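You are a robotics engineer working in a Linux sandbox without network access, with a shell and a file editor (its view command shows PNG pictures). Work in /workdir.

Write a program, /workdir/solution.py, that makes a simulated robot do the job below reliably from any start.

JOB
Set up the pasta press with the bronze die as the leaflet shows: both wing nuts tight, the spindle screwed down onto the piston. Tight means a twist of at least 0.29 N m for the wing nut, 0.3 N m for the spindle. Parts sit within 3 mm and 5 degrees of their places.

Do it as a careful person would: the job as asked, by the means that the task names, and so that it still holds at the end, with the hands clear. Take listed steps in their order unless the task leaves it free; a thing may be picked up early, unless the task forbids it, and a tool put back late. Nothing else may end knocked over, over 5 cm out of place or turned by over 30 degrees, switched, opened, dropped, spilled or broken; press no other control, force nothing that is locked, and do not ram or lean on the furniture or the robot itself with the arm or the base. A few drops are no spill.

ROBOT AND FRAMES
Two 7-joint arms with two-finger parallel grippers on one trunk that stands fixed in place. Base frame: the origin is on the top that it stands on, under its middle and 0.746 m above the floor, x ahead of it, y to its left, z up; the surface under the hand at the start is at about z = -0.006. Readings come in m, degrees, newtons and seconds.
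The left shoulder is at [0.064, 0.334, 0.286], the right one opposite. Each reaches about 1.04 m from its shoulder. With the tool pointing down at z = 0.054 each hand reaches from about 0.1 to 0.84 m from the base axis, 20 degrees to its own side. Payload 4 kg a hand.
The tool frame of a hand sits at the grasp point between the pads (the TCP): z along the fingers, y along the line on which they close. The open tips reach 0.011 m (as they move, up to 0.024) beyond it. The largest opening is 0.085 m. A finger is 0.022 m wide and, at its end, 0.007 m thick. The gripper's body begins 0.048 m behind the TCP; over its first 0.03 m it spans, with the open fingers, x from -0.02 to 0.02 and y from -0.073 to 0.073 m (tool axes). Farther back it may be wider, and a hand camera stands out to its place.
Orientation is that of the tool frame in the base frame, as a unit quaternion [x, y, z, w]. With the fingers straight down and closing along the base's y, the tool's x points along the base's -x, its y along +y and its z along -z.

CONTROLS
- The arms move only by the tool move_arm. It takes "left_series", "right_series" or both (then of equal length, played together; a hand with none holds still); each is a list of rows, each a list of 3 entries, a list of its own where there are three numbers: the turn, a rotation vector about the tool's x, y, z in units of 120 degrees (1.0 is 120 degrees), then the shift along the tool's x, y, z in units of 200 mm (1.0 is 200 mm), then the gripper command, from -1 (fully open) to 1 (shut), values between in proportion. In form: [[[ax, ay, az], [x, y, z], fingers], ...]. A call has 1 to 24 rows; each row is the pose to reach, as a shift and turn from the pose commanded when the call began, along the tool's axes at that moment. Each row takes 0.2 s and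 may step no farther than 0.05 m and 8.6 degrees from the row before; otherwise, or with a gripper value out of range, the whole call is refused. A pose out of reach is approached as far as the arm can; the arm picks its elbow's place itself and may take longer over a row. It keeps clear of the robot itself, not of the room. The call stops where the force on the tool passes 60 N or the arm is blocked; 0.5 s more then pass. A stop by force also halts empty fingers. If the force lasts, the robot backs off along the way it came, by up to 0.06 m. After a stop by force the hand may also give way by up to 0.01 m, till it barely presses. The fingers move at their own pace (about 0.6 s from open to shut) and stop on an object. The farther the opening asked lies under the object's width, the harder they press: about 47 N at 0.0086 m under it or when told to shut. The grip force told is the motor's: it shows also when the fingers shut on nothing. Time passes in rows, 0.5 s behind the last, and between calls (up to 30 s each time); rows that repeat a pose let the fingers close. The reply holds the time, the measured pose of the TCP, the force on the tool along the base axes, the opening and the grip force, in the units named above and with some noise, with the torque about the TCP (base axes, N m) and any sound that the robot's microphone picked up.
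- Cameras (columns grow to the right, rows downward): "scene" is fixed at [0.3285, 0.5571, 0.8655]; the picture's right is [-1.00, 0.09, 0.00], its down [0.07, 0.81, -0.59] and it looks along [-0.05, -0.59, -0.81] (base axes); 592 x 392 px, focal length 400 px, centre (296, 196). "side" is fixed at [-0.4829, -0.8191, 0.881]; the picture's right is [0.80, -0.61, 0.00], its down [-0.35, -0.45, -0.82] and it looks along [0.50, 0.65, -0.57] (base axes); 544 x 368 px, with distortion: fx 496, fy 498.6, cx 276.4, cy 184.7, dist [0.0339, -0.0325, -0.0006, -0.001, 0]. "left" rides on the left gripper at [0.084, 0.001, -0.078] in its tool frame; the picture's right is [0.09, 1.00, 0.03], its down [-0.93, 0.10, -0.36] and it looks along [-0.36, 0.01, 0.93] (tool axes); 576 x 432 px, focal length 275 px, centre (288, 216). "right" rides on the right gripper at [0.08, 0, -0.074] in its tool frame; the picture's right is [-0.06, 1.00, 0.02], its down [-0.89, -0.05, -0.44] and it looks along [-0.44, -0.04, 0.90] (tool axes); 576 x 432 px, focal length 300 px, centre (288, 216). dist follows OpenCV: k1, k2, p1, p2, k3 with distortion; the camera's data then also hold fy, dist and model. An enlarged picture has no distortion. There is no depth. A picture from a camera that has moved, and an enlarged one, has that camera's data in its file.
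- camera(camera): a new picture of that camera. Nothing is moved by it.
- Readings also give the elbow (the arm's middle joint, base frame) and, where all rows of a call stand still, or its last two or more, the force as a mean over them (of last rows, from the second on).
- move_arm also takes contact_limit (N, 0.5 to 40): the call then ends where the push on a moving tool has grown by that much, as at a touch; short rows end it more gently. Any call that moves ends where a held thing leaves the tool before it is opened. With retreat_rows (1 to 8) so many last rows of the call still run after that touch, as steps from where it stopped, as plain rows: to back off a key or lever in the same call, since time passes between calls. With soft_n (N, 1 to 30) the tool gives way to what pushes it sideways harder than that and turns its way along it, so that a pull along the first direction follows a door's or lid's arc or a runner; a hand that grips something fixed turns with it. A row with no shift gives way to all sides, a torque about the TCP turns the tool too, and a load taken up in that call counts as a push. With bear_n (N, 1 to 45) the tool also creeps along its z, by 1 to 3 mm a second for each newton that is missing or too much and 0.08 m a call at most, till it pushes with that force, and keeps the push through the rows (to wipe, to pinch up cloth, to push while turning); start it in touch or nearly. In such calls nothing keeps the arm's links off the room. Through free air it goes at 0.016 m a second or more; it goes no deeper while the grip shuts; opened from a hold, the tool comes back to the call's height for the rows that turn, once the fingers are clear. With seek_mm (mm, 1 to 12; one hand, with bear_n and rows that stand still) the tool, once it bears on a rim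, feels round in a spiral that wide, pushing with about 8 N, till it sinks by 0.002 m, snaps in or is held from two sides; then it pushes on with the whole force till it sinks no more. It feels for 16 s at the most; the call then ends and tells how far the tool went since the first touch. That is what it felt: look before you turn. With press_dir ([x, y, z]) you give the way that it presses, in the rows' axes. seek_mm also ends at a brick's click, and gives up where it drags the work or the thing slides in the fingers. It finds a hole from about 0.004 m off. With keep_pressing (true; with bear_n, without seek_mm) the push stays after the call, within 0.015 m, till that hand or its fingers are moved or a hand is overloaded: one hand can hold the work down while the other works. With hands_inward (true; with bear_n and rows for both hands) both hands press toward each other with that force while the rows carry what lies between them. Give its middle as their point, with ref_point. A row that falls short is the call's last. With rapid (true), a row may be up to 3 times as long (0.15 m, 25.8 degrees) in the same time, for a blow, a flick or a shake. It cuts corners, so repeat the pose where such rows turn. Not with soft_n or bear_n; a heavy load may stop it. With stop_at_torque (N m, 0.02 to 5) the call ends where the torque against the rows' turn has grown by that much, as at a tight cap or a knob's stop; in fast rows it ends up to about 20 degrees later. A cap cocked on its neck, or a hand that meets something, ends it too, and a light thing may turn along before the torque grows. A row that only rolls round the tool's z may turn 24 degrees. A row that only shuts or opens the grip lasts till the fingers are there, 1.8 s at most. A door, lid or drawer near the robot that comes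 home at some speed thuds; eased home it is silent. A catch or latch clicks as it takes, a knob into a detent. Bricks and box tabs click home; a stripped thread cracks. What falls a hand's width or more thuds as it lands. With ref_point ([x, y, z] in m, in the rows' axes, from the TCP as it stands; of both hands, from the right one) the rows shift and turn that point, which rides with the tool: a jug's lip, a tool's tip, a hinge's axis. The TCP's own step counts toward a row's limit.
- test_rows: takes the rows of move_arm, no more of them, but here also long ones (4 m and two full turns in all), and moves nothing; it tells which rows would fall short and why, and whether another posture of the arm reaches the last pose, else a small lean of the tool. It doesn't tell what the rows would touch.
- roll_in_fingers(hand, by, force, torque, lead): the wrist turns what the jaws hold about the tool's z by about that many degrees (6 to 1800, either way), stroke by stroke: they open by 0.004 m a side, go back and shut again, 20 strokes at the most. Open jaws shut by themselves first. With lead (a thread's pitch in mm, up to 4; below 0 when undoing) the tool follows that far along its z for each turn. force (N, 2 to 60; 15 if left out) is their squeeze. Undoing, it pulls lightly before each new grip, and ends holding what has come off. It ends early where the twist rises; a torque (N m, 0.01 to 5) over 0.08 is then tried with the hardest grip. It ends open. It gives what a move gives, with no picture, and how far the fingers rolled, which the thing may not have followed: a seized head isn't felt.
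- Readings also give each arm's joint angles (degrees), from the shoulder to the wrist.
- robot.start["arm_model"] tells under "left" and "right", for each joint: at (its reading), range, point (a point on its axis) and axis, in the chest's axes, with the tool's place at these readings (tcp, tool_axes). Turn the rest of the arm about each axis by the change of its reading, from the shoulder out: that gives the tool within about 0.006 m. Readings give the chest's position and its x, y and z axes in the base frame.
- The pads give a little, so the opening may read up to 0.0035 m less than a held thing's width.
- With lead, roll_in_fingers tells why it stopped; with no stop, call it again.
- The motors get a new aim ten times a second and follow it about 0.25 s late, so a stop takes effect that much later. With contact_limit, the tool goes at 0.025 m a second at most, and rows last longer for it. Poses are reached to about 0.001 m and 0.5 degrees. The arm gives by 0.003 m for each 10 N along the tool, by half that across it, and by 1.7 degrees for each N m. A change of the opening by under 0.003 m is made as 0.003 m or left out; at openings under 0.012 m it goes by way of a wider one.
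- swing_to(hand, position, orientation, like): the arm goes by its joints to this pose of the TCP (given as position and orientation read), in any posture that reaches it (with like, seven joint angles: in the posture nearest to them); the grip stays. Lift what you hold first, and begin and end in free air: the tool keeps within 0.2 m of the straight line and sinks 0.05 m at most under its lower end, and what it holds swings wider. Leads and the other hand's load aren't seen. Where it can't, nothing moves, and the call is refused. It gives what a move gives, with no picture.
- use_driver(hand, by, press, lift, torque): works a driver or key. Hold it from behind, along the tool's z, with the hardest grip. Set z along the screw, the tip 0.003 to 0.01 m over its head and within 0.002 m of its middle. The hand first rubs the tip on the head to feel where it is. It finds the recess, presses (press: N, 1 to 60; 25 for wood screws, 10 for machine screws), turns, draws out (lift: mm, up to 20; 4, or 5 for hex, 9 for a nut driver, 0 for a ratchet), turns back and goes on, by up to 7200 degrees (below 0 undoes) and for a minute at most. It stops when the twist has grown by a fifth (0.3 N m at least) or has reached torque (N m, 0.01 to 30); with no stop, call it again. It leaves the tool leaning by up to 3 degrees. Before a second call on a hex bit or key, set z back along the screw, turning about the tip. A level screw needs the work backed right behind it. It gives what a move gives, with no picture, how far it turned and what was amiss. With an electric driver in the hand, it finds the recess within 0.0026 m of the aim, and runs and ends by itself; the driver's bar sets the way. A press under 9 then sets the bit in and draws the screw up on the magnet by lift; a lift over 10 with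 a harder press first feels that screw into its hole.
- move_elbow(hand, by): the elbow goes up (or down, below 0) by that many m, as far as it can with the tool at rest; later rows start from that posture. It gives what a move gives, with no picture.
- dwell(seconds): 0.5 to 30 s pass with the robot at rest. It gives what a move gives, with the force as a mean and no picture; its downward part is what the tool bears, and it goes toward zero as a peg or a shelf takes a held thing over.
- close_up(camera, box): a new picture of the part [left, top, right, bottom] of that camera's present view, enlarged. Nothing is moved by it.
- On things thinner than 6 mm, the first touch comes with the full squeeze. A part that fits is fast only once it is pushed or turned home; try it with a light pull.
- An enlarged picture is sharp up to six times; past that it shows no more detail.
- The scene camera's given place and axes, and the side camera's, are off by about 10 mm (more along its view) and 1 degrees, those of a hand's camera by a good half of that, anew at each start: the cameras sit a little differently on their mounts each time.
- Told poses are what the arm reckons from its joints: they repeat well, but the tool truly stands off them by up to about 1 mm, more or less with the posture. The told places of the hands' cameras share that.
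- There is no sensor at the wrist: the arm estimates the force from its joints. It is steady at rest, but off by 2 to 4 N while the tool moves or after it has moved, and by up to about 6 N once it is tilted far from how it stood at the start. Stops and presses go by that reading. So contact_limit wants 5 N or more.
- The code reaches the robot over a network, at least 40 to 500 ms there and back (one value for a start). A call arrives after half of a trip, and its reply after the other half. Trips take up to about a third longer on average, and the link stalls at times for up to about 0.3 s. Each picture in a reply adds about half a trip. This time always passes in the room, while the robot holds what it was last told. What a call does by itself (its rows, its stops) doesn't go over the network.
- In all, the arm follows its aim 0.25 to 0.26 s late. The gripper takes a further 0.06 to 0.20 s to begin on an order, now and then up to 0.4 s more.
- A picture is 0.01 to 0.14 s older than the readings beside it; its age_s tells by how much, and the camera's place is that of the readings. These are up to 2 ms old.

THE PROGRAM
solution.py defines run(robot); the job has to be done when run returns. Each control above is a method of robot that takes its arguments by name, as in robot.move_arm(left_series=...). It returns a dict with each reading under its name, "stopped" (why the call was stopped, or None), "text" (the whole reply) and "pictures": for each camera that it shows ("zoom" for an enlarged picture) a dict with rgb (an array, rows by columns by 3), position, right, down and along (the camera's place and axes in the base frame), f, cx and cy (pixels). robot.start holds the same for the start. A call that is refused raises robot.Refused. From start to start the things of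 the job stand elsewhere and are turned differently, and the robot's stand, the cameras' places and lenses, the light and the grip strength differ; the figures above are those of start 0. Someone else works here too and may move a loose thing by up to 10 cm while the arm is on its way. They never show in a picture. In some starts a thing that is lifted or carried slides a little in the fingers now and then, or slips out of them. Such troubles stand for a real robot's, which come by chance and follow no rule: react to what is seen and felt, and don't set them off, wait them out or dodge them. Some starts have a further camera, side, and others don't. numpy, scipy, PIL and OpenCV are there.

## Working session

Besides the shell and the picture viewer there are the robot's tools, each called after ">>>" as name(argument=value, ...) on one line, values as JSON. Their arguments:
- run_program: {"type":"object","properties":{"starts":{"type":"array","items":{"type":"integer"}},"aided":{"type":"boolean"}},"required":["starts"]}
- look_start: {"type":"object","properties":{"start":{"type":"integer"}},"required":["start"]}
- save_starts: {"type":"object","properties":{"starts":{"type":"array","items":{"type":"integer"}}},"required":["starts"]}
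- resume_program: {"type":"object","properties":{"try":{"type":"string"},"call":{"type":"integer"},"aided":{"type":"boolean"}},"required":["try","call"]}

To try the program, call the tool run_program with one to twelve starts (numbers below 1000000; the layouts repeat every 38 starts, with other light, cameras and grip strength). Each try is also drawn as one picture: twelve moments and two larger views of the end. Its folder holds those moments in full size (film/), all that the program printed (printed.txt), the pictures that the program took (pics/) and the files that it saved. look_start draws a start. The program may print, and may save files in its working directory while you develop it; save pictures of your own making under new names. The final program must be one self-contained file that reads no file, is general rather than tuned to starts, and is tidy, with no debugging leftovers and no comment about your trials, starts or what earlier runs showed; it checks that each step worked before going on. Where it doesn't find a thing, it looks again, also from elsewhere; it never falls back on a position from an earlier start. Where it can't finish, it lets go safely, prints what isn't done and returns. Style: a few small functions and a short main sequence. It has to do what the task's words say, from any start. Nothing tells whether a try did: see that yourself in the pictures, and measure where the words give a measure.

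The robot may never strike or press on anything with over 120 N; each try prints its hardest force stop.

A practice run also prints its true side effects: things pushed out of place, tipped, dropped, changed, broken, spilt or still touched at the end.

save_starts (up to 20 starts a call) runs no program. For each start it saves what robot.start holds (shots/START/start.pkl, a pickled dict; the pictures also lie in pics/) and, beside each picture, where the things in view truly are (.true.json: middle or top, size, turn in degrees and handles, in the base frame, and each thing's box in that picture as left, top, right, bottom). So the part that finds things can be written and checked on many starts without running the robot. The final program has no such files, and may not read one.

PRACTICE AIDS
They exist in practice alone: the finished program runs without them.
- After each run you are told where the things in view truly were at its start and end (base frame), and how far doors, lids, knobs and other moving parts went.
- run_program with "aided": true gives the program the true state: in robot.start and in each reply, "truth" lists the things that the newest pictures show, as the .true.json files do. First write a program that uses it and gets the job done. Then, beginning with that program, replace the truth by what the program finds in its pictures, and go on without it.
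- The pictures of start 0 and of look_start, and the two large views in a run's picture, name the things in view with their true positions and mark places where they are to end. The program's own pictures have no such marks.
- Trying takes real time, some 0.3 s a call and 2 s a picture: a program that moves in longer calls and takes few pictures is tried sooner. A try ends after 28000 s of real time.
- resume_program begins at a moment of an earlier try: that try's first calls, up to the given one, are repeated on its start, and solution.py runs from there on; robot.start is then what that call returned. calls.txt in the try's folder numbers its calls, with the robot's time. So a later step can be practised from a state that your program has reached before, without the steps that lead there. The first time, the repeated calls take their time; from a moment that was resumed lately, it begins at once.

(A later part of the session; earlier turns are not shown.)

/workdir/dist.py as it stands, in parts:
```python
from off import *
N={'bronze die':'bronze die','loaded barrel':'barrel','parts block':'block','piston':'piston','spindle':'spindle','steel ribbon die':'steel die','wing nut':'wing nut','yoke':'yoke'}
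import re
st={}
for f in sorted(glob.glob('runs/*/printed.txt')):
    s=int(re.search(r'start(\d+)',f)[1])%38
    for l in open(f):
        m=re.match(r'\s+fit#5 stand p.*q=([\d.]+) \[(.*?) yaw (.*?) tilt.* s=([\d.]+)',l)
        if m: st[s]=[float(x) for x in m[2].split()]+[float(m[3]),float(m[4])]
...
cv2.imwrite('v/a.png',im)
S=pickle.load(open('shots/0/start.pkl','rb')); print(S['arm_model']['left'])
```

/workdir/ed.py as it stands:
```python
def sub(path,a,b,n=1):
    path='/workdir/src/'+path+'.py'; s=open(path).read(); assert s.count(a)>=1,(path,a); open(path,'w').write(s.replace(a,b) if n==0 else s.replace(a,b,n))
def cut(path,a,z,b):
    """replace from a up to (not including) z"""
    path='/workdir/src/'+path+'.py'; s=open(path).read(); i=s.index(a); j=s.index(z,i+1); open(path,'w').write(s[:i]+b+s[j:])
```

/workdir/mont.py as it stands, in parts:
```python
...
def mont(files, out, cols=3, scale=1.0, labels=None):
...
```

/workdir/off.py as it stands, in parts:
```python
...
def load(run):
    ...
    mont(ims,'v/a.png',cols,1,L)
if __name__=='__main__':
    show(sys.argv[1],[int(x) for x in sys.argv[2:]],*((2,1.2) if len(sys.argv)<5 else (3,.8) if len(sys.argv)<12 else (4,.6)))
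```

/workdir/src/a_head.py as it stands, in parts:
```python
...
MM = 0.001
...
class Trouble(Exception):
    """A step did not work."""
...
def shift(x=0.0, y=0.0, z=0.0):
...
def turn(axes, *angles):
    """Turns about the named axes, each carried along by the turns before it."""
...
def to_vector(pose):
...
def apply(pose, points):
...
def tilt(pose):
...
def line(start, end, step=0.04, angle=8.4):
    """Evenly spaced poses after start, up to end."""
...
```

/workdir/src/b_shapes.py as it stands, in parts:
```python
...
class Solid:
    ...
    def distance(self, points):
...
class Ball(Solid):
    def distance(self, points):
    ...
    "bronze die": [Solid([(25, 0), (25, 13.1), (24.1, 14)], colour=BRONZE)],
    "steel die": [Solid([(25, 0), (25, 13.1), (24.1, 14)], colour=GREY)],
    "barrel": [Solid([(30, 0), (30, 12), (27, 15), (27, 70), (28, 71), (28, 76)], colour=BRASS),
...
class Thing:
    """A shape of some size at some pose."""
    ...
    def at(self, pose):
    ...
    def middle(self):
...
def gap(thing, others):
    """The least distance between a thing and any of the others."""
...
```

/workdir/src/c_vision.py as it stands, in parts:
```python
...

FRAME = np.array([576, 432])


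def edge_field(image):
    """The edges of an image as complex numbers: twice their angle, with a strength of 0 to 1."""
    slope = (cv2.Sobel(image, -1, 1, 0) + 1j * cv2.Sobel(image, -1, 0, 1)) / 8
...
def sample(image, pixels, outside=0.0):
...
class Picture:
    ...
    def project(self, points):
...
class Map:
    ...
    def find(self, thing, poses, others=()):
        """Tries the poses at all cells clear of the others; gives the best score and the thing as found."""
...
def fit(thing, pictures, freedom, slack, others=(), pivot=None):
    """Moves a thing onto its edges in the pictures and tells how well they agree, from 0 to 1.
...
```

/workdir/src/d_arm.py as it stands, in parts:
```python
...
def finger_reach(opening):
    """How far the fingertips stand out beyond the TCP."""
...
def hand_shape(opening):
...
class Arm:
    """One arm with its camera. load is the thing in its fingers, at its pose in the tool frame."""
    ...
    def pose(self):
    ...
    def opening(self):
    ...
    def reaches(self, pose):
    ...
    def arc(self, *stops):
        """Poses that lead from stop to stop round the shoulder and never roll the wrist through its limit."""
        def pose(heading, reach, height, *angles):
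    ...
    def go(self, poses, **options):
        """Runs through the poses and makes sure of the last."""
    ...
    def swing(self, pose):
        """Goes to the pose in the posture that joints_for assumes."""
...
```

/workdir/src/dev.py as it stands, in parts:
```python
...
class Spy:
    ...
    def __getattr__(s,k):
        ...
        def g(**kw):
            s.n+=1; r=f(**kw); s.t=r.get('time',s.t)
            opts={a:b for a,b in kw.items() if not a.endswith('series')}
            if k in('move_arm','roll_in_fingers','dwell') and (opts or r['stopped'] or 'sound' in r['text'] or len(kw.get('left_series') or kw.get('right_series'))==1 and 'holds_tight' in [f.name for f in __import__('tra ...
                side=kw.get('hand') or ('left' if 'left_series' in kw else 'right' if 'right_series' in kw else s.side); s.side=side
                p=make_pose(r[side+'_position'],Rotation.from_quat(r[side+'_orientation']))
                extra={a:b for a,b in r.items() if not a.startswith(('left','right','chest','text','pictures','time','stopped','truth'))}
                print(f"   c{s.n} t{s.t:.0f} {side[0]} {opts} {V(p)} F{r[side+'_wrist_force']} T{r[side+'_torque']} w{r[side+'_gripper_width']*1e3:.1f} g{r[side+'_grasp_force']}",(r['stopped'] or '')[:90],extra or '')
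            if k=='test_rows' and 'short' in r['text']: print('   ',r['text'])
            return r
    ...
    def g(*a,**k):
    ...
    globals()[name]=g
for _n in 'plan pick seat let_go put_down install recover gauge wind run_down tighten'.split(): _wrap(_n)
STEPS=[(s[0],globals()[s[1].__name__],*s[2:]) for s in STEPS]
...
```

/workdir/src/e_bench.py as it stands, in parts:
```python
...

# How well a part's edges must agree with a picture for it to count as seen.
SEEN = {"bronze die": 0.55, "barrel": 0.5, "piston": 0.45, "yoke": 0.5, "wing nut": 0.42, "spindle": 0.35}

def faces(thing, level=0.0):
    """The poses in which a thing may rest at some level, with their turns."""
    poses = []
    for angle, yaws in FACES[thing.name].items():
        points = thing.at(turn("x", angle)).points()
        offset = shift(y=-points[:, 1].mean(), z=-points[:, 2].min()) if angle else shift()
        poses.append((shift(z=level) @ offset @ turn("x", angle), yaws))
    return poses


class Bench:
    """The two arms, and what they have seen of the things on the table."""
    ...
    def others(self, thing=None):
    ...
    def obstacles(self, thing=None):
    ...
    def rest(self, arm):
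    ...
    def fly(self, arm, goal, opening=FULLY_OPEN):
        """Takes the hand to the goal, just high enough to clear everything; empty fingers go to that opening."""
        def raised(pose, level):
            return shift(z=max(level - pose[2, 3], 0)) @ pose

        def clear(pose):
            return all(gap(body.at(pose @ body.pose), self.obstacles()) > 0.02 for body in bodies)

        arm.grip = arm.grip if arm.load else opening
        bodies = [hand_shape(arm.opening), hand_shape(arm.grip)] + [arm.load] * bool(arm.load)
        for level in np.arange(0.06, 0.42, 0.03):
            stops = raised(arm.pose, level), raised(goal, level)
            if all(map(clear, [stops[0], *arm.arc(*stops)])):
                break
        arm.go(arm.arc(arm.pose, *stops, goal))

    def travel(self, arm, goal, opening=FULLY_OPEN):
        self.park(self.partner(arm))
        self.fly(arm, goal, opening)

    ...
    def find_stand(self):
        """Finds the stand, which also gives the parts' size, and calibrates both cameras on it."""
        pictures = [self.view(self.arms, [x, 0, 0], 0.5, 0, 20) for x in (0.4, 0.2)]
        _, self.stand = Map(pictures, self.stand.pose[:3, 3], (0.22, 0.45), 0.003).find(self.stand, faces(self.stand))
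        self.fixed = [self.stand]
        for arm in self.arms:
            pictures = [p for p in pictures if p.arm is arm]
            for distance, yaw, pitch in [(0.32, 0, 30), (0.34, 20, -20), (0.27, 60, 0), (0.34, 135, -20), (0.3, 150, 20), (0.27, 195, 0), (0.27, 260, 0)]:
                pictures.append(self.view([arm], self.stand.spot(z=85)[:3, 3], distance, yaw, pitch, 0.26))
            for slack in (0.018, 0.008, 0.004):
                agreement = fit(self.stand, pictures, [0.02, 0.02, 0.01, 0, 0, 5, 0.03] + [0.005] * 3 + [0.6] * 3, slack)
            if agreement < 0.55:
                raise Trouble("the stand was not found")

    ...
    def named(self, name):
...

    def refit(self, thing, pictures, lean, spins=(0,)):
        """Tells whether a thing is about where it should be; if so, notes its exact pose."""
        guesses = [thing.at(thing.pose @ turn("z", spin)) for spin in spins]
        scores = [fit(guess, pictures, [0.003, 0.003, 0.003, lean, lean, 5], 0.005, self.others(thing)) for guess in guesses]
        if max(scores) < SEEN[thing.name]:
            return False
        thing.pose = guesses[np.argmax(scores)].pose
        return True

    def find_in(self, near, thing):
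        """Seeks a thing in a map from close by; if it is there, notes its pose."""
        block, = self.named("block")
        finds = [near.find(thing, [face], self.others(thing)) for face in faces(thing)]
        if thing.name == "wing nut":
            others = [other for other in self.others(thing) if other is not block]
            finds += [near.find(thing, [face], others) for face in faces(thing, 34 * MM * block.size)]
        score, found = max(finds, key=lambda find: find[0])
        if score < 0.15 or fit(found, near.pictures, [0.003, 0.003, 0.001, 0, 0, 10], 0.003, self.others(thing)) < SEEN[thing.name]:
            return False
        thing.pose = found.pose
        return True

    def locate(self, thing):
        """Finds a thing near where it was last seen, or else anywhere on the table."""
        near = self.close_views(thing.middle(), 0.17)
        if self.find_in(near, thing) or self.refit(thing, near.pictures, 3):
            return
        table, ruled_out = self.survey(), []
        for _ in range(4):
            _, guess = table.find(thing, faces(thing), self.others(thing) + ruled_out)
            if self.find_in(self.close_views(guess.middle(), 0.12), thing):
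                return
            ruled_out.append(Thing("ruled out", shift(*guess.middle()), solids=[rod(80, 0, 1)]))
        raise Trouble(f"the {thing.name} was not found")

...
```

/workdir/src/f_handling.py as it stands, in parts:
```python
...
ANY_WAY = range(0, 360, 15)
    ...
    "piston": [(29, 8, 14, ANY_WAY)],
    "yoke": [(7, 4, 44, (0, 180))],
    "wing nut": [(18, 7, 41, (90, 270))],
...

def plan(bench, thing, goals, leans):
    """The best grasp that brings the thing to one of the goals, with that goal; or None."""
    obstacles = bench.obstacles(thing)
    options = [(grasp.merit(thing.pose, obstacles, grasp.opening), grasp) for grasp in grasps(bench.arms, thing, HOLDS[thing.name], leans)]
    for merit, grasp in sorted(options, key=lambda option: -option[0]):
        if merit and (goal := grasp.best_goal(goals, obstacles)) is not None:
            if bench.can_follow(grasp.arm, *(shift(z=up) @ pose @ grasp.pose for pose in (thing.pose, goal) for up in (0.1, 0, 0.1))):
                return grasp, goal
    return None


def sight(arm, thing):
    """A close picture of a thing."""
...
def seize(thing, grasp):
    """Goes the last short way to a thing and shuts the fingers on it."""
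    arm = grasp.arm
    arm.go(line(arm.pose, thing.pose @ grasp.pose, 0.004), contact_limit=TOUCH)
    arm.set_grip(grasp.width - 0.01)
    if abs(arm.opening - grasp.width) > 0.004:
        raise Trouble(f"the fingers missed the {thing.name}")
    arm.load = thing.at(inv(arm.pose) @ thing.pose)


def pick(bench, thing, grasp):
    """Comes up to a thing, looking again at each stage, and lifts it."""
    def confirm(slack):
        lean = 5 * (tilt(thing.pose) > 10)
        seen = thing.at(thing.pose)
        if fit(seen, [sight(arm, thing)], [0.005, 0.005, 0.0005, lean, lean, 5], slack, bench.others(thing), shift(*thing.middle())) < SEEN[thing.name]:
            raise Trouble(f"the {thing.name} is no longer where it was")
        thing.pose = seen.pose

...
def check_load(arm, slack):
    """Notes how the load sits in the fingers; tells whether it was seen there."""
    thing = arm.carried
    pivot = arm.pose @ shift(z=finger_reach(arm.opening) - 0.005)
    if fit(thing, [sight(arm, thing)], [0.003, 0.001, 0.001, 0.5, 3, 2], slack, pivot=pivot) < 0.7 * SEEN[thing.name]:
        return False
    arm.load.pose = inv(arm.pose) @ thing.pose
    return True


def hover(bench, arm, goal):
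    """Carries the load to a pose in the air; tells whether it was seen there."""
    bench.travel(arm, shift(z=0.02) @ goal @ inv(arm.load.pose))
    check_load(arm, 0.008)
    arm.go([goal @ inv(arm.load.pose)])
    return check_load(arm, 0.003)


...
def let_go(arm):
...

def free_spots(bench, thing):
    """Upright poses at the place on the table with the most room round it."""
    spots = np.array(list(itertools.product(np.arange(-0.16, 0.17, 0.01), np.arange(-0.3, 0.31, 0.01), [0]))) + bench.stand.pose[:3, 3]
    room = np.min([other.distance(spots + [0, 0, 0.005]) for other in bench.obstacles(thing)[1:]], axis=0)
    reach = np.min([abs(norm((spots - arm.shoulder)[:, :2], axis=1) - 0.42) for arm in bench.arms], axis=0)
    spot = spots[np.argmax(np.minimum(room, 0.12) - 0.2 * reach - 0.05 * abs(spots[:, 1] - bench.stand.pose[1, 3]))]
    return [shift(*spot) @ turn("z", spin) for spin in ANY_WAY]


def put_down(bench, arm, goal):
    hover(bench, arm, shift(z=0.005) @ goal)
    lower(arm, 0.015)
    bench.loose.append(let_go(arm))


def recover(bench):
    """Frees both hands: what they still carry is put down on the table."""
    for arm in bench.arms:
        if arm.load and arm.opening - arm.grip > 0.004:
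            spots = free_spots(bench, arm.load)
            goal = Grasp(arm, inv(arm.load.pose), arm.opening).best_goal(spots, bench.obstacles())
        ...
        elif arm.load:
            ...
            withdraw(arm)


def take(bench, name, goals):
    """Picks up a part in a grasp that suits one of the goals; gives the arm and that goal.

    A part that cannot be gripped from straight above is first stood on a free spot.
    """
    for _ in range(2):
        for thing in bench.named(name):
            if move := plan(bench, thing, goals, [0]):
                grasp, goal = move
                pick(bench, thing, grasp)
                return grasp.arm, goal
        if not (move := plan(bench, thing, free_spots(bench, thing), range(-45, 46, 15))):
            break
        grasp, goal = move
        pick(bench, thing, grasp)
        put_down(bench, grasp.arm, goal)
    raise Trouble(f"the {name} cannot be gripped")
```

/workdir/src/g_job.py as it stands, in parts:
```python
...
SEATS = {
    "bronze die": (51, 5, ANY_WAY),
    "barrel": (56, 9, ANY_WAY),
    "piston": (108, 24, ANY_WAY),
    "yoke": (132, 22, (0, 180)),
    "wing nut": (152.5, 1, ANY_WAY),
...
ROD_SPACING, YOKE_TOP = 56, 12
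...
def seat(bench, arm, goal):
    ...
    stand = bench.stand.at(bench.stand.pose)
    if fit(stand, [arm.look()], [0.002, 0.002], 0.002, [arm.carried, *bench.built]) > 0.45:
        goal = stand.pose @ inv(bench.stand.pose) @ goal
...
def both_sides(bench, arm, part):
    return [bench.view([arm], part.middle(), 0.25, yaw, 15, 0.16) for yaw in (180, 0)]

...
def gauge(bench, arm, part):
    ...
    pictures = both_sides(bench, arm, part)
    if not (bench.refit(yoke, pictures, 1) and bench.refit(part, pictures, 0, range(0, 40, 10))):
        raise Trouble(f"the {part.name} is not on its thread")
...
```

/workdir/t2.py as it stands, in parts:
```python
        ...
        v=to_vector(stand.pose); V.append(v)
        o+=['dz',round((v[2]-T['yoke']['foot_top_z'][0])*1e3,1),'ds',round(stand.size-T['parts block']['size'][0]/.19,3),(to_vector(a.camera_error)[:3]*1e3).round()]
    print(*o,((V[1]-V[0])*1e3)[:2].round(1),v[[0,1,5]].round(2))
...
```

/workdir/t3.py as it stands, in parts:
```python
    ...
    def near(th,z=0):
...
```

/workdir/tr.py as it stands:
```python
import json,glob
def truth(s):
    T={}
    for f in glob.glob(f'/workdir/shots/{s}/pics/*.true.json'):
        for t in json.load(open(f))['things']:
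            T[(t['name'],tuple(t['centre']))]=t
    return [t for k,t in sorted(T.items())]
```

View /workdir/v/a.png

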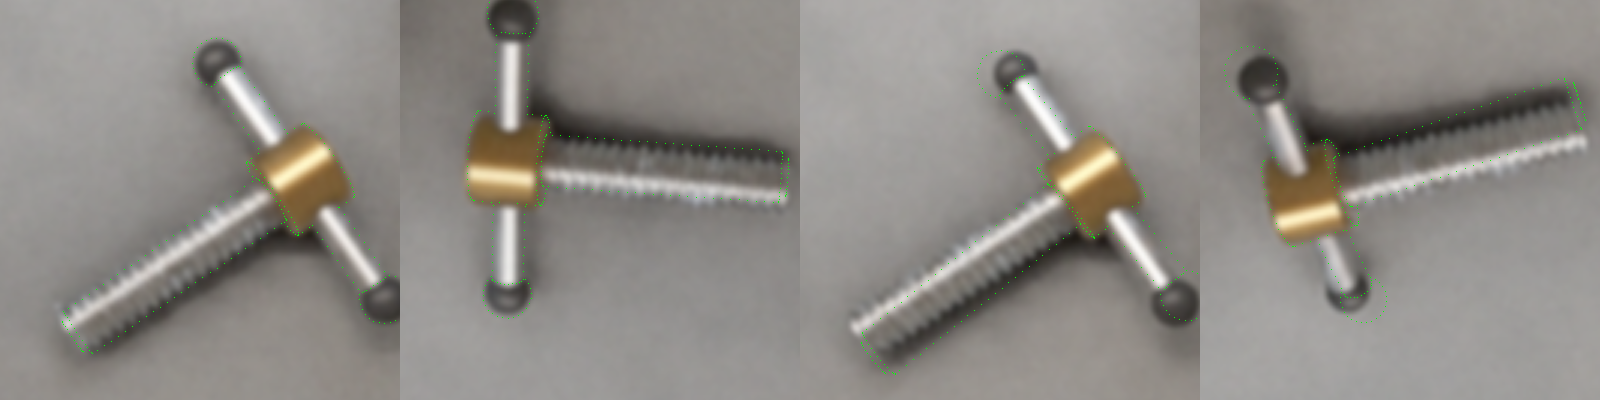

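```bash
cd /workdir && cat > e1.py <<'E'
from ed import *
# vision: one acceptance routine
sub('c_vision','''FRAME = np.array([576, 432])
''','''FRAME = np.array([576, 432])

# How well a thing's edges must agree with the pictures for it to count as seen, and as surely seen.
SEEN, SURE = 0.55, 0.72
''')
open('src/c_vision.py','a').write('''def recognise(thing, pictures, freedom, slack, others=(), pivot=None):
    """Tells whether a thing is about where it should be, if perhaps turned a little; if so, notes its exact pose."""
    pivot = shift(*thing.middle()) if pivot is None else pivot
    start, best = thing.pose, SEEN
    for spin, nod in itertools.product((0, 10, -10, 20, 30), sorted({0, 2 * freedom[4], -2 * freedom[4]}, key=abs)):
        guess = thing.at(pivot @ turn("y", nod) @ inv(pivot) @ start @ turn("z", spin))
        if best < SURE and (agreement := fit(guess, pictures, freedom, slack, others, pivot)) > best + 0.02:
            thing.pose, best = guess.pose, agreement
    return best > SEEN


''')
cut('e_bench',"# How well a part's edges","\ndef faces",'')
cut('e_bench','''        """Takes the hand to the goal, just high''','    def travel','''        """Takes the hand to the goal by the lowest way that is clear; empty fingers go to that opening."""
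        arm.grip = arm.grip if arm.load else opening
        bodies = [hand_shape(arm.opening), arm.load or hand_shape(opening)]
        most_room = -1.0
        for ahead, level in itertools.product((0, 0.25), np.arange(0.06, 0.42, 0.03)):
            up, down = (shift(z=max(level - pose[2, 3], 0)) @ pose for pose in (arm.pose, goal))
            path = arm.arc(up, *(shift(x=max(ahead - pose[0, 3], 0)) @ pose for pose in (up, down)), down)
            room = min(0.02, *(gap(body.at(pose @ body.pose), self.obstacles()) for body in bodies for pose in path))
            room -= 0.0 if all(map(arm.reaches, path)) else 0.018
            if room > most_room:
                most_room, way = room, arm.arc(arm.pose, up) + path + arm.arc(down, goal)
            if room == 0.02:
                break
        arm.go(way)

''')
sub('e_bench','agreement < 0.55','agreement < SURE')
cut('e_bench','    def refit','    def find_in','''    def refit(self, thing, pictures, lean, slack=0.005, rise=0.003):
        """Tells whether a thing is about where it should be; if so, notes its exact pose."""
        lean = 4 if tilt(thing.pose) > 20 else lean
        return recognise(thing, pictures, [0.004, 0.004, rise, lean, lean, 6], slack, self.others(thing))

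''')
cut('e_bench','        score, found = max(finds','    def locate','''        score, found = max(finds, key=lambda find: find[0])
        before, thing.pose = thing.pose, found.pose
        if score > 0.15 and self.refit(thing, near.pictures, 0, 0.003, 0.001):
            return True
        thing.pose = before
        return False

''')
cut('f_handling','''        lean = 5 * (tilt''','    arm = grasp.arm\n    bench.travel','''        if not bench.refit(thing, [sight(arm, thing)], 0, slack, 0.0005):
            raise Trouble(f"the {thing.name} is no longer where it was")

''')
cut('f_handling','    if fit(thing, [sight(arm, thing)], [0.003, 0.001','def hover','''    seen = recognise(thing, [sight(arm, thing)], [0.003, 0.001, 0.001, 1, 3, 3], slack, pivot=pivot)
    arm.load.pose = inv(arm.pose) @ thing.pose
    return seen


''')
sub('f_handling','''"yoke": [(7, 4, 44, (0, 180))],''','''"yoke": [(7, 4, 44, (0, 180)), (22, 7, 30, ANY_WAY)],''')
sub('g_job','[arm.carried, *bench.built]) > 0.45','[arm.carried, *bench.built]) > SEEN')
sub('g_job','0.25, yaw, 15, 0.16)','0.25, yaw, -10, 0.16)')
sub('g_job','bench.refit(part, pictures, 0, range(0, 40, 10))','bench.refit(part, pictures, 0)')
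E
python3 e1.py; tail -30 src/c_vision.py
cat > conv.py <<'E'
"""convergence of the in-hand fit from perturbed starts"""
from off import *
rng=np.random.default_rng(0)
for run in sys.argv[1:]:
  arms,P=load(run); last=None
  for i,f in enumerate(load.fits):
    nxt=load.fits[i+1] if i+1<len(load.fits) else None
    if f['freedom'][1]!=0.001 or f['slack']!=0.003: continue
    p=P[f['pics'][0]]; t=Thing(*f['out']); pv=f['pivot']; FR=[0.003, 0.001, 0.001, 1, 3, 3]
    ok=recognise(t,[p],FR,.008,pivot=pv); recognise(t,[p],FR,.003,pivot=pv); q=fit(t,[p],FR,.003,pivot=pv); out=[]
    for k in range(5):
        a=rng.uniform(0,6.3); g=t.at(pv@shift(.003*np.cos(a),0,.003*np.sin(a))@turn('y',rng.choice([-6,6]))@inv(pv)@t.pose@turn('z',rng.uniform(-10,10)*(t.name=='spindle')))
        t0=time.time(); recognise(g,[p],FR,.008,pivot=pv); ok=recognise(g,[p],FR,.003,pivot=pv)
        d=inv(t.pose)@g.pose; out.append(f"{'' if ok else 'NO '}{norm(d[:2,3])*1e3:.1f},{d[2,3]*1e3:.1f}/{tilt(d):.1f}")
    print(run,i,t.name,f"{q:.2f}",*out,f"{time.time()-t0:.1f}s",sep='  ')
E
python3 conv.py 028_start0 028_start5
```

```text
        arm.camera_error = camera_error @ from_vector(change[7:])
        return np.concatenate([(o.pixels() * o.across).sum(axis=1) for o in outlines])

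    values, unit = np.zeros(len(free)), np.eye(len(free))
    for spreads in ([0], [1.5, 1.5, 1, 1, 0.7, 0.7], [0.5] * 4 + [0.3] * 6):
        outlines = [o for o in (Outline(thing, p, others) for p in pictures) if len(o.strokes) > 20]
        if not outlines:
            return 0.0
        for spread in np.array(spreads) * MM:
            misses, weights = np.hstack([o.fine_misses(spread) if spread else o.rough_misses(slack) for o in outlines])
            noise = np.concatenate([np.full(len(o.strokes), 2 * np.hypot(o.zoom * (spread or MM), 0.7)) for o in outlines])
            weights = np.sqrt(weights) / noise
            here = adopt(values)
            slopes = np.transpose([(adopt(values + 1e-3 * axis) - here) / 1e-3 * weights for axis in unit])
            values += np.linalg.lstsq(np.r_[slopes, unit], np.r_[misses * weights, -values], rcond=None)[0]
            adopt(values)
    return float(np.mean([o.agreement() for o in outlines]))


def recognise(thing, pictures, freedom, slack, others=(), pivot=None):
    """Tells whether a thing is about where it should be, if perhaps turned a little; if so, notes its exact pose."""
    pivot = shift(*thing.middle()) if pivot is None else pivot
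    start, best = thing.pose, SEEN
    for spin, nod in itertools.product((0, 10, -10, 20, 30), sorted({0, 2 * freedom[4], -2 * freedom[4]}, key=abs)):
        guess = thing.at(pivot @ turn("y", nod) @ inv(pivot) @ start @ turn("z", spin))
        if best < SURE and (agreement := fit(guess, pictures, freedom, slack, others, pivot)) > best + 0.02:
            thing.pose, best = guess.pose, agreement
    return best > SEEN


028_start0  12  bronze die  0.96  0.0,0.0/0.0  0.0,-0.0/0.0  0.0,0.0/0.0  0.0,0.0/0.0  0.0,0.0/0.0  0.1s
028_start0  19  barrel  0.88  0.0,-0.0/0.0  0.0,-0.0/0.0  0.0,-0.0/0.0  0.0,0.1/0.1  0.0,0.0/0.1  0.1s
028_start0  26  piston  0.83  0.1,-0.3/0.2  6.6,3.2/6.4  6.6,3.2/6.5  0.1,0.5/0.5  0.1,-0.3/0.3  0.2s
028_start0  33  yoke  0.89  0.0,0.0/0.1  0.0,-0.0/0.1  0.0,-0.0/0.2  0.0,-0.0/0.1  0.0,-0.0/0.2  0.1s
028_start0  40  wing nut  0.83  0.3,0.3/0.2  0.0,-0.0/0.0  0.2,-0.2/0.2  0.2,-0.3/0.1  0.1,-0.2/0.1  0.1s
028_start0  72  wing nut  0.88  0.1,0.1/0.0  0.2,0.2/0.1  0.2,-0.2/0.1  0.2,0.2/0.0  0.1,0.1/0.1  0.1s
028_start0  129  spindle  0.42  NO 3.1,-2.2/6.0  0.6,-0.2/2.6  NO 6.1,2.2/6.0  4.3,-0.0/5.9  NO 1.9,2.6/6.0  1.5s
028_start5  12  bronze die  0.94  0.1,-0.1/0.1  0.0,0.0/0.0  0.0,0.0/0.0  0.0,-0.0/0.0  0.0,-0.0/0.1  0.1s
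028_start5  19  barrel  0.88  0.6,0.6/2.4  0.6,0.6/2.5  2.4,-0.7/6.7  0.0,0.0/0.0  2.4,-0.7/6.7  0.1s
028_start5  26  piston  0.83  0.0,0.0/0.0  0.0,-0.0/0.1  0.1,0.2/0.1  0.1,-0.2/0.3  0.0,0.1/0.1  0.1s
028_start5  33  yoke  0.88  0.0,-0.0/0.0  0.0,-0.0/0.0  0.0,0.0/0.0  0.0,0.0/0.0  0.0,-0.0/0.0  0.1s
028_start5  40  wing nut  0.86  0.0,0.0/0.1  0.0,0.1/0.1  0.2,-0.2/0.0  0.1,0.1/0.1  0.1,-0.1/0.1  0.1s
028_start5  72  wing nut  0.86  0.0,0.0/0.1  0.1,0.2/0.1  0.2,0.2/0.1  0.1,0.2/0.1  0.1,-0.2/0.1  0.1s
028_start5  114  spindle  0.85  NO 2.3,2.1/6.0  1.2,0.0/0.9  9.3,0.5/6.8  5.4,-0.5/3.5  1.3,0.0/0.9  0.5s
028_start5  119  spindle  0.89  0.4,0.3/0.2  0.1,0.1/0.0  1.9,1.1/0.6  0.3,0.2/0.1  0.1,-0.0/0.0  0.5s
```

```bash
cd /workdir && cat > e1.py <<'E'
from ed import *
sub('c_vision','''    for spin, nod in itertools.product((0, 10, -10, 20, 30), sorted({0, 2 * freedom[4], -2 * freedom[4]}, key=abs)):
''','''    for spin, nod in itertools.product((0, 9, -9, 18, 28), (0, 5, -5) if freedom[4] > 1 else [0]):
''')
sub('c_vision','if best < SURE and (agreement','if (agreement')
sub('f_handling','''    pivot = arm.pose @ shift(z=finger_reach(arm.opening) - 0.005)
''','''    lean = np.degrees(np.arctan2(*arm.load.pose[[0, 2], 2]))
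    pivot = arm.pose @ shift(z=finger_reach(arm.opening) - 0.005) @ turn("y", lean)
''')
sub('f_handling','[0.003, 0.001, 0.001, 1, 3, 3]','[0.003, 0.001, 0.0015, 0.5, 3, 5]')
sub('f_handling','check_load(arm, 0.008)','check_load(arm, 0.012)')
E
python3 e1.py; sed -i 's/FR=\[0.003, 0.001, 0.001, 1, 3, 3\]/FR=[0.003, 0.001, 0.0015, 0.5, 3, 5]; pv=pv@turn("y",np.degrees(np.arctan2(*(inv(pv)@t.pose)[[0,2],2])))/; s/FR,.008/FR,.012/g; s/range(5)/range(8 if t.name=="spindle" else 4)/' conv.py; python3 conv.py 028_start0 028_start5
```

```text
028_start0  12  bronze die  0.96  0.0,0.0/0.0  0.0,0.0/0.0  0.0,0.0/0.0  0.0,0.0/0.0  1.9s
028_start0  19  barrel  0.89  0.0,0.0/0.0  0.0,0.0/0.0  0.0,0.0/0.0  0.0,0.0/0.0  2.4s
028_start0  26  piston  0.83  0.0,0.0/0.0  0.0,-0.0/0.1  0.1,0.2/0.2  0.0,-0.1/0.1  1.8s
028_start0  33  yoke  0.89  0.0,-0.0/0.1  0.0,-0.0/0.1  0.0,-0.0/0.0  0.0,0.0/0.0  2.3s
028_start0  40  wing nut  0.83  0.0,0.0/0.1  0.1,0.1/0.1  0.1,-0.1/0.0  0.0,0.0/0.1  2.0s
028_start0  72  wing nut  0.88  0.1,-0.1/0.0  0.0,0.0/0.0  0.1,0.1/0.0  0.1,0.1/0.1  2.3s
028_start0  129  spindle  0.81  3.3,0.1/2.4  2.9,0.1/2.1  3.5,0.1/2.6  0.1,0.0/0.0  3.5,0.1/2.6  3.2,0.1/2.4  3.3,0.1/2.4  3.3,0.1/2.4  1.9s
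028_start5  12  bronze die  0.94  0.1,-0.1/0.1  0.1,-0.1/0.1  0.0,-0.0/0.0  0.0,-0.0/0.0  1.7s
028_start5  19  barrel  0.89  0.0,-0.0/0.0  0.0,0.0/0.0  0.0,-0.0/0.0  0.0,-0.0/0.0  2.4s
028_start5  26  piston  0.83  0.0,0.1/0.1  0.0,0.0/0.0  0.0,0.0/0.0  0.0,0.1/0.1  1.8s
028_start5  33  yoke  0.88  0.0,-0.0/0.0  0.0,-0.0/0.0  0.0,-0.0/0.1  0.0,-0.0/0.0  2.2s
028_start5  40  wing nut  0.85  0.1,0.1/0.1  0.0,0.0/0.1  0.1,0.1/0.1  0.0,0.0/0.1  1.9s
028_start5  72  wing nut  0.86  0.0,-0.0/0.0  0.0,-0.0/0.1  0.1,0.1/0.1  0.0,-0.0/0.0  2.0s
028_start5  114  spindle  0.85  0.8,-0.0/0.6  0.9,-0.0/0.6  0.1,-0.0/0.1  9.2,0.5/6.8  9.3,0.6/6.8  NO 2.6,-2.7/6.0  0.3,0.0/0.2  0.6,-0.0/0.4  1.9s
028_start5  119  spindle  0.89  0.0,0.0/0.0  0.0,-0.0/0.0  0.1,0.0/0.0  0.0,-0.0/0.0  0.1,0.1/0.0  0.1,0.1/0.0  0.1,-0.0/0.0  0.0,-0.0/0.0  2.1s
```

```bash
cd /workdir && cat > e1.py <<'E'
from ed import *
cut('f_handling','def free_spots','def put_down','''def free_spots(bench, thing):
    """For each face of a thing, its poses at the place on the table that has the most room round it."""
    spots = np.array(list(itertools.product(np.arange(0.1, 0.5, 0.01), np.arange(-0.3, 0.3, 0.01), bench.stand.pose[2:3, 3])))
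    room = np.min([other.distance(spots + [0, 0, up]) - 0.5 * up for other in bench.obstacles(thing)[1:] for up in (0.005, 0.12)], axis=0)
    strain = np.max([abs(norm((spots - arm.shoulder)[:, :2], axis=1) - 0.42) for arm in bench.arms], axis=0)
    spot = spots[np.argmax(np.minimum(room, 0.12) - 0.2 * strain)]
    return [[shift(*spot) @ turn("z", spin) @ face for spin in ANY_WAY] for face, _ in faces(thing)]


''')
sub('f_handling','spots = free_spots(bench, arm.load)','spots = sum(free_spots(bench, arm.load), [])')
s=open('src/f_handling.py').read()
open('src/f_handling.py','w').write(s[:s.index('def take')]+'''def take(bench, name, goals):
    """Picks up a part in a grasp that suits one of the goals; gives the arm and that goal.

    A part that cannot be gripped from straight above is first moved to a free spot, and stood up if possible.
    """
    for _ in range(3):
        for thing in bench.named(name):
            for grasp, goal in moves(bench, thing, goals, [0]):
                pick(bench, thing, grasp)
                return grasp.arm, goal
        relays = (move for spots in free_spots(bench, thing) for move in moves(bench, thing, spots, range(-135, 136, 15)))
        for grasp, goal in itertools.islice(relays, 1):
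            pick(bench, thing, grasp)
            put_down(bench, grasp.arm, goal)
    raise Trouble(f"the {name} cannot be gripped")


''')
sub('f_handling','''def plan(bench, thing, goals, leans):
    """The best grasp that brings the thing to one of the goals, with that goal; or None."""''','''def moves(bench, thing, goals, leans):
    """The grasps that can bring a thing to one of the goals, best first, each with its goal."""''')
sub('f_handling','''                return grasp, goal
    return None
''','''                yield grasp, goal
''')
sub('dev',"'plan pick","'pick")
E
python3 e1.py
cat > pl.py <<'E'
"""offline planner test: pl.py SEED(0 = true places) layouts..."""
from off import *
import off,re
from multiprocessing import Pool
N={'bronze die':'bronze die','loaded barrel':'barrel','parts block':'block','piston':'piston','spindle':'spindle','steel ribbon die':'steel die','wing nut':'wing nut','yoke':'yoke'}
ST={s:v[0] for s,v in pickle.load(open('cal.pkl','rb')).items()}; LF={}; SP={}
for f in sorted(glob.glob('runs/*/printed.txt')):
    s=int(re.search(r'start(\d+)',f)[1])%38; best=0
    for l in open(f):
        if m:=re.match(r'\s+fit#5 stand p.*q=([\d.]+) \[(.*?) yaw (.*?) tilt',l): ST[s]=shift(*np.array(m[2].split(),float)/1e3)@turn('z',float(m[3]))
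class Fake:
    class Refused(Exception): pass
    def __init__(s): s.start=pickle.load(open('shots/0/start.pkl','rb'))
    def test_rows(s,**k): return {'text':''}
LOGS=[]
def put(arm,p): arm.reply=dict(arm.reply); arm.reply[arm.side+'_position']=p[:3,3]; arm.reply[arm.side+'_orientation']=Rotation.from_matrix(p[:3,:3]).as_quat(); arm.last_aim=p; arm.reply[arm.side+'_gripper_width']=arm.grip+.01*bool(arm.load)
def run_(arm,poses,**k):
    if len(poses)>8 and not k:
        bodies=[hand_shape(arm.opening if arm.load else arm.grip)]+[arm.load]*bool(arm.load)
        g=min((gap(b.at(p@b.pose),[o]),o.name) for p in poses[3:] for b in bodies for o in B.obstacles()); bad=sum(not arm.reaches(p) for p in poses)
        if g[0]<.008 or bad: LOGS.append(f"(fly {g[0]*1e3:.0f} {g[1]} unreach {bad})")
    put(arm,poses[-1])
Arm.run=run_; Arm.swing=lambda a,p:put(a,p); off.sight=lambda *a:None; Bench.refit=lambda *a:True; off.check_load=lambda *a:True
def seize_(t,g):
    a=g.arm; a.grip=g.width-.01; a.load=t.at(inv(g.pose)); put(a,t.pose@g.pose)
    LOGS.append(f"{a.side[0]}{180-tilt(t.pose@g.pose):.0f}"+(f"w{g.width*1e3:.0f}" if t.name=='yoke' else ''))
off.seize=seize_
_pd=put_down
def pd(b,a,g): LOGS.append(f"->{g[0,3]*100:.0f},{g[1,3]*100:.0f}"+'L'*int(tilt(g)>20)); _pd(b,a,g); b.loose[-1].pose=g
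off.put_down=pd
def make(s):
    b=Bench(Fake()); T=truth(s); blk=[t for t in T if t['name']=='parts block'][0]; size=blk['size'][0]/.19; z=blk['foot_top_z'][0]
    b.stand=Thing('stand',ST[s].copy(),size); b.stand.pose[2,3]=z
    lf=[t for t in T if t['name']=='leaflet'][0]; L=Thing('leaflet',turn('z',lf['yaw']+90),lf['size'][0]/.4); c=Thing('leaflet',size=L.size).middle()
    L.pose=shift(*lf['centre'][:2],z)@L.pose@shift(-c[0],-c[1]); b.fixed=[b.stand,L]
    for t in T:
        if t['name'] in N:
            th=Thing(N[t['name']],shift(*t['centre'][:2],t['foot_top_z'][0])@turn('z',t['yaw']),size)
            if t['tilt']>20: th.pose=shift(*t['centre'])@turn('zx',t['yaw'],85.5)@shift(z=-.045*size)
            b.loose.append(th)
    for a in b.arms: a.swing(b.rest(a))
    return b
def one(a):
    global B
    seed,s=a; B=b=make(s); rng=np.random.default_rng(seed*100+s); out=[]; t0=time.time()
    for name,side in [('bronze die',0),('barrel',0),('piston',0),('yoke',0),('wing nut',1),('wing nut',-1),('spindle',0)]:
        LOGS.clear(); th=b.named(name)[0]
        for k in range(50*(seed>0)):
            an=rng.uniform(0,6.3); d=rng.uniform(.05,.1); m=th.middle(); n=th.at(shift(d*np.cos(an),d*np.sin(an),-.034*th.size*(name=='wing nut'))@shift(*m)@turn('z',rng.uniform(-20,20))@shift(*-m)@th.pose)
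            if gap(n,b.others(th))>.02 and gap(n,[b.trunk])>.02 and n.middle()[0]>.03: th.pose=n.pose; break
        level,dip,spins=SEATS[name]; goals=[b.stand.spot(ROD_SPACING*side,0,level)@turn('z',x) for x in spins]; m=th.middle()
        try:
            arm,goal=take(b,name,goals); hover(b,arm,shift(z=(dip+4)*MM)@goal); p=let_go(arm); p.pose=goal; b.built.append(p)
        except Trouble as e: LOGS.append(f'FAIL@{m[0]*1e3:.0f},{m[1]*1e3:.0f}'); th=b.named(name)[0]; b.loose.remove(th); th.pose=goals[0]; b.built.append(th)
        out.append(name[:2]+':'+' '.join(LOGS))
    return f"{seed}/{s} {time.time()-t0:.0f}s "+' | '.join(out)
if __name__=='__main__':
    jobs=[(int(k),int(s)) for k in sys.argv[1].split(',') for s in (sys.argv[2:] or sorted(ST))]
    for r in Pool(2).imap(one,jobs): print(r,flush=True)
E
export OMP_NUM_THREADS=1 OPENBLAS_NUM_THREADS=1; timeout 570 python3 pl.py 0
```

```text
0/0 18s br:r0 | ba:l0 | pi:l0 | yo:r0w29 | wi:l0 | wi:l0 | sp:r40 ->43,3 l0
0/1 20s br:r0 | ba:l0 | pi:l0 | yo:l0w31 | wi:l15 ->29,28 r0 | wi:r15 ->29,28 r0 | sp:r0
0/2 17s br:r0 | ba:r0 | pi:l0 | yo:r0w30 | wi:r0 | wi:r0 | sp:l40 ->24,-22 l0
0/3 28s br:r15 ->42,4 l0 | ba:l0 | pi:l0 | yo:l0w28 | wi:r0 | wi:r0 | sp:l4 ->42,12L r40 ->41,6 l0
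0/4 17s br:l0 | ba:r0 (fly 22 stand unreach 5) | pi:r0 | yo:l0w44 | wi:r0 | wi:r0 | sp:l0
0/5 18s br:r0 | ba:l0 | pi:l0 | yo:l0w29 | wi:r0 | wi:r0 | sp:l40 ->23,-19 l0
0/6 24s br:r0 | ba:l0 | pi:l15 ->41,5 l0 | yo:(fly 6 trunk unreach 0) l0w31 (fly 6 trunk unreach 0) | wi:r0 | wi:r0 | sp:l0
0/8 27s br:l0 | ba:l0 | pi:r0 | yo:r0w31 | wi:(fly 4 table unreach 0) l15 ->37,-19 r0 | wi:FAIL@178,-332 | sp:r40 ->40,-30 r0
0/10 21s br:r0 | ba:l15 ->46,7 l0 | pi:l0 | yo:l0w43 | wi:r0 | wi:r0 | sp:r40 ->22,-16 l0
0/11 28s br:r15 ->26,29 r0 | ba:r0 | pi:l0 | yo:l0w30 | wi:r0 | wi:r0 | sp:l4 ->23,-14L l4 ->23,-14L l4 ->23,-14L FAIL@214,-264
0/12 18s br:r0 | ba:r0 | pi:r0 | yo:l0w28 | wi:r0 | wi:r15 ->30,15 r0 | sp:r40 ->30,15 r0
0/14 28s br:r0 | ba:l0 | pi:r0 | yo:l0w42 | wi:l0 | wi:r0 | sp:l4 ->36,2L l4 ->38,4L l4 ->38,4L FAIL@326,131
0/15 19s br:r0 | ba:l0 | pi:l0 | yo:l0w29 | wi:r0 | wi:r0 | sp:r10 ->27,34L l40 ->29,28 l0
0/17 24s br:l0 | ba:r0 | pi:l0 | yo:(fly 8 trunk unreach 0) l15w30 ->29,28 r0w30 | wi:r0 | wi:r0 | sp:r40 ->29,28 l0
0/19 32s br:r0 | ba:l15 ->42,-1 r0 | pi:l0 | yo:l0w29 | wi:r0 | wi:r0 | sp:r4 ->25,-12L l4 ->19,-10L l4 ->19,-10L FAIL@177,152
```

```bash
cd /workdir; cat > q.py <<'E'
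from pl import *
for s in range(20):
    T=truth(s); st=ST.get(s); o=st[:2,3] if st is not None else None
    lf=[t for t in T if t['name']=='leaflet'][0]
    row=[]
    for t in T:
        if t['name'] in N or t['name']=='leaflet': continue
        c=np.array(t['corners']) if 'corners' in t else np.array([t['centre']])
        d=min(norm(c[:,:2]-u['centre'][:2],axis=1).min() for u in T if u['name'] in N)
        row.append(f"{t['name']} {((np.array(t['centre'][:2])-lf['centre'][:2])*100).round().astype(int)} xmin {(c[:,0].min()-lf['centre'][0])*100:.0f} ymax {(c[:,1].max()-lf['centre'][1])*100:.0f} top {t.get('top_z',0):.2f} d{d*100:.0f}")
    print(s,'leaflet',lf['centre'][:2],None if o is None else ((lf['centre'][:2]-o)*100).round(),lf['yaw'],*row,sep=' | ')
E
python3 q.py
```

```text
0 | leaflet | [0.588, 0.045] | [34. -2.] | -100.0 | flour bag [ -4 -47] xmin -9 ymax -41 top 0.19 d28 | flour bag [ -2 -62] xmin -7 ymax -56 top 0.19 d40
1 | leaflet | [0.601, -0.046] | [32.  3.] | -101.0 | almond biscuit bag [ -2 -91] xmin -2 ymax -91 top 0.00 d60 | flour bag [ -2 -65] xmin -2 ymax -65 top 0.00 d40 | flour bag [ -2 -49] xmin -2 ymax -49 top 0.00 d31
2 | leaflet | [0.564, 0.093] | [27.  8.] | -82.0
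3 | leaflet | [0.561, -0.024] | [ 33. -10.] | -93.0
4 | leaflet | [0.593, 0.011] | [31. -9.] | -88.0
5 | leaflet | [0.655, -0.052] | [ 33. -10.] | -94.0
6 | leaflet | [0.549, 0.167] | [31.  9.] | -92.0 | flour bag [  6 -50] xmin 3 ymax -45 top 0.20 d24
7 | leaflet | [0.602, 0.032] | None | -95.0
8 | leaflet | [0.556, 0.107] | [33.  9.] | -89.0 | flour bag [  1 -48] xmin -2 ymax -43 top 0.20 d30 | flour bag [  5 -66] xmin -0 ymax -61 top 0.20 d40
9 | leaflet | [0.578, 0.075] | None | -96.0 | flour bag [  3 -49] xmin -3 ymax -44 top 0.20 d23
10 | leaflet | [0.61, -0.01] | [ 33. -10.] | -90.0 | flour bag [  7 -32] xmin 7 ymax -32 top 0.00 d25
11 | leaflet | [0.644, 0.012] | [32. -5.] | -95.0
12 | leaflet | [0.623, -0.094] | [34. 10.] | -92.0 | flour bag [  2 -48] xmin 2 ymax -48 top 0.00 d32 | flour bag [  7 -64] xmin 7 ymax -64 top 0.00 d46
13 | leaflet | [0.631, 0.019] | None | -95.0
14 | leaflet | [0.553, 0.136] | [31. 12.] | -79.0
15 | leaflet | [0.615, -0.071] | [31. -2.] | -88.0
16 | leaflet | [0.586, 0.076] | None | -94.0
17 | leaflet | [0.588, -0.018] | [29.  7.] | -103.0 | flour bag [  9 -44] xmin 4 ymax -38 top 0.19 d17
18 | leaflet | [0.59, -0.023] | None | -100.0 | flour bag [  1 -59] xmin 1 ymax -59 top 0.00 d38 | flour bag [  3 -42] xmin 3 ymax -42 top 0.00 d31
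19 | leaflet | [0.55, 0.152] | [27.  6.] | -87.0
```

```bash
cd /workdir && cat > q.py <<'E'
from pl import *
ims=[]
for s in sorted(ST):
    T=truth(s); F=inv(ST[s]@turn('z',-90))
    print(s,round(to_vector(ST[s])[5],1),[(t['name'][:4],(apply(F,t['centre'])[:2]*100).round().tolist(), round(apply(F,t['corners'])[:,0].min()*100) if 'corners' in t else None) for t in T if t['name'] not in N])
for run in ('028_start0','028_start1','028_start5','028_start6'):
    arms,P=load(run); st=Thing(*load.fits[5]['out'])
    g=np.dstack(np.meshgrid(np.arange(-.35,.5,.003),np.arange(-.85,.85,.003),0)); g=apply(st.pose@turn('z',-90),g)
    L=[sample(p.scenery,p.project(g),np.nan) for p in P[16:24]]
    im=np.nan_to_num(np.nanmedian(L,0))[...,::-1].clip(0,255).astype(np.uint8).copy()
    f=lambda x,y:(int((x+.35)/.003),int((y+.85)/.003))
    cv2.line(im,f(.39,-.85),f(.39,.85),(0,0,255)); cv2.line(im,f(-.35,.63),f(.5,.63),(0,0,255)); cv2.rectangle(im,f(.29,-.85),f(.39,-.3),(0,0,255))
    ims.append(im[::-1])
mont(ims,'v/a.png',4,1)
E
python3 q.py 2>&1 | grep -v Warn
```

```text
  im=np.nan_to_num(np.nanmedian(L,0))[...,::-1].clip(0,255).astype(np.uint8).copy()
0 84.2 [('flou', [35.0, -46.0], 29), ('flou', [37.0, -60.0], 33), ('leaf', [33.0, 2.0], None)]
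1 84.1 [('almo', [39.0, -85.0], None), ('flou', [36.0, -59.0], None), ('flou', [35.0, -43.0], None), ('leaf', [32.0, 6.0], None)]
2 93.4 [('leaf', [27.0, 6.0], None)]
3 87.5 [('leaf', [34.0, -8.0], None)]
4 87.0 [('leaf', [32.0, -7.0], None)]
5 88.3 [('leaf', [33.0, -9.0], None)]
6 92.8 [('flou', [35.0, -43.0], 32), ('leaf', [32.0, 8.0], None)]
8 92.0 [('flou', [33.0, -41.0], 30), ('flou', [36.0, -59.0], 31), ('leaf', [33.0, 8.0], None)]
10 88.8 [('flou', [40.0, -42.0], None), ('leaf', [33.0, -10.0], None)]
11 89.1 [('leaf', [32.0, -5.0], None)]
12 90.9 [('flou', [35.0, -38.0], None), ('flou', [40.0, -54.0], None), ('leaf', [34.0, 10.0], None)]
14 94.9 [('leaf', [32.0, 9.0], None)]
15 87.3 [('leaf', [31.0, -0.0], None)]
17 91.0 [('flou', [37.0, -38.0], 32), ('leaf', [29.0, 6.0], None)]
19 93.1 [('leaf', [28.0, 5.0], None)]
```

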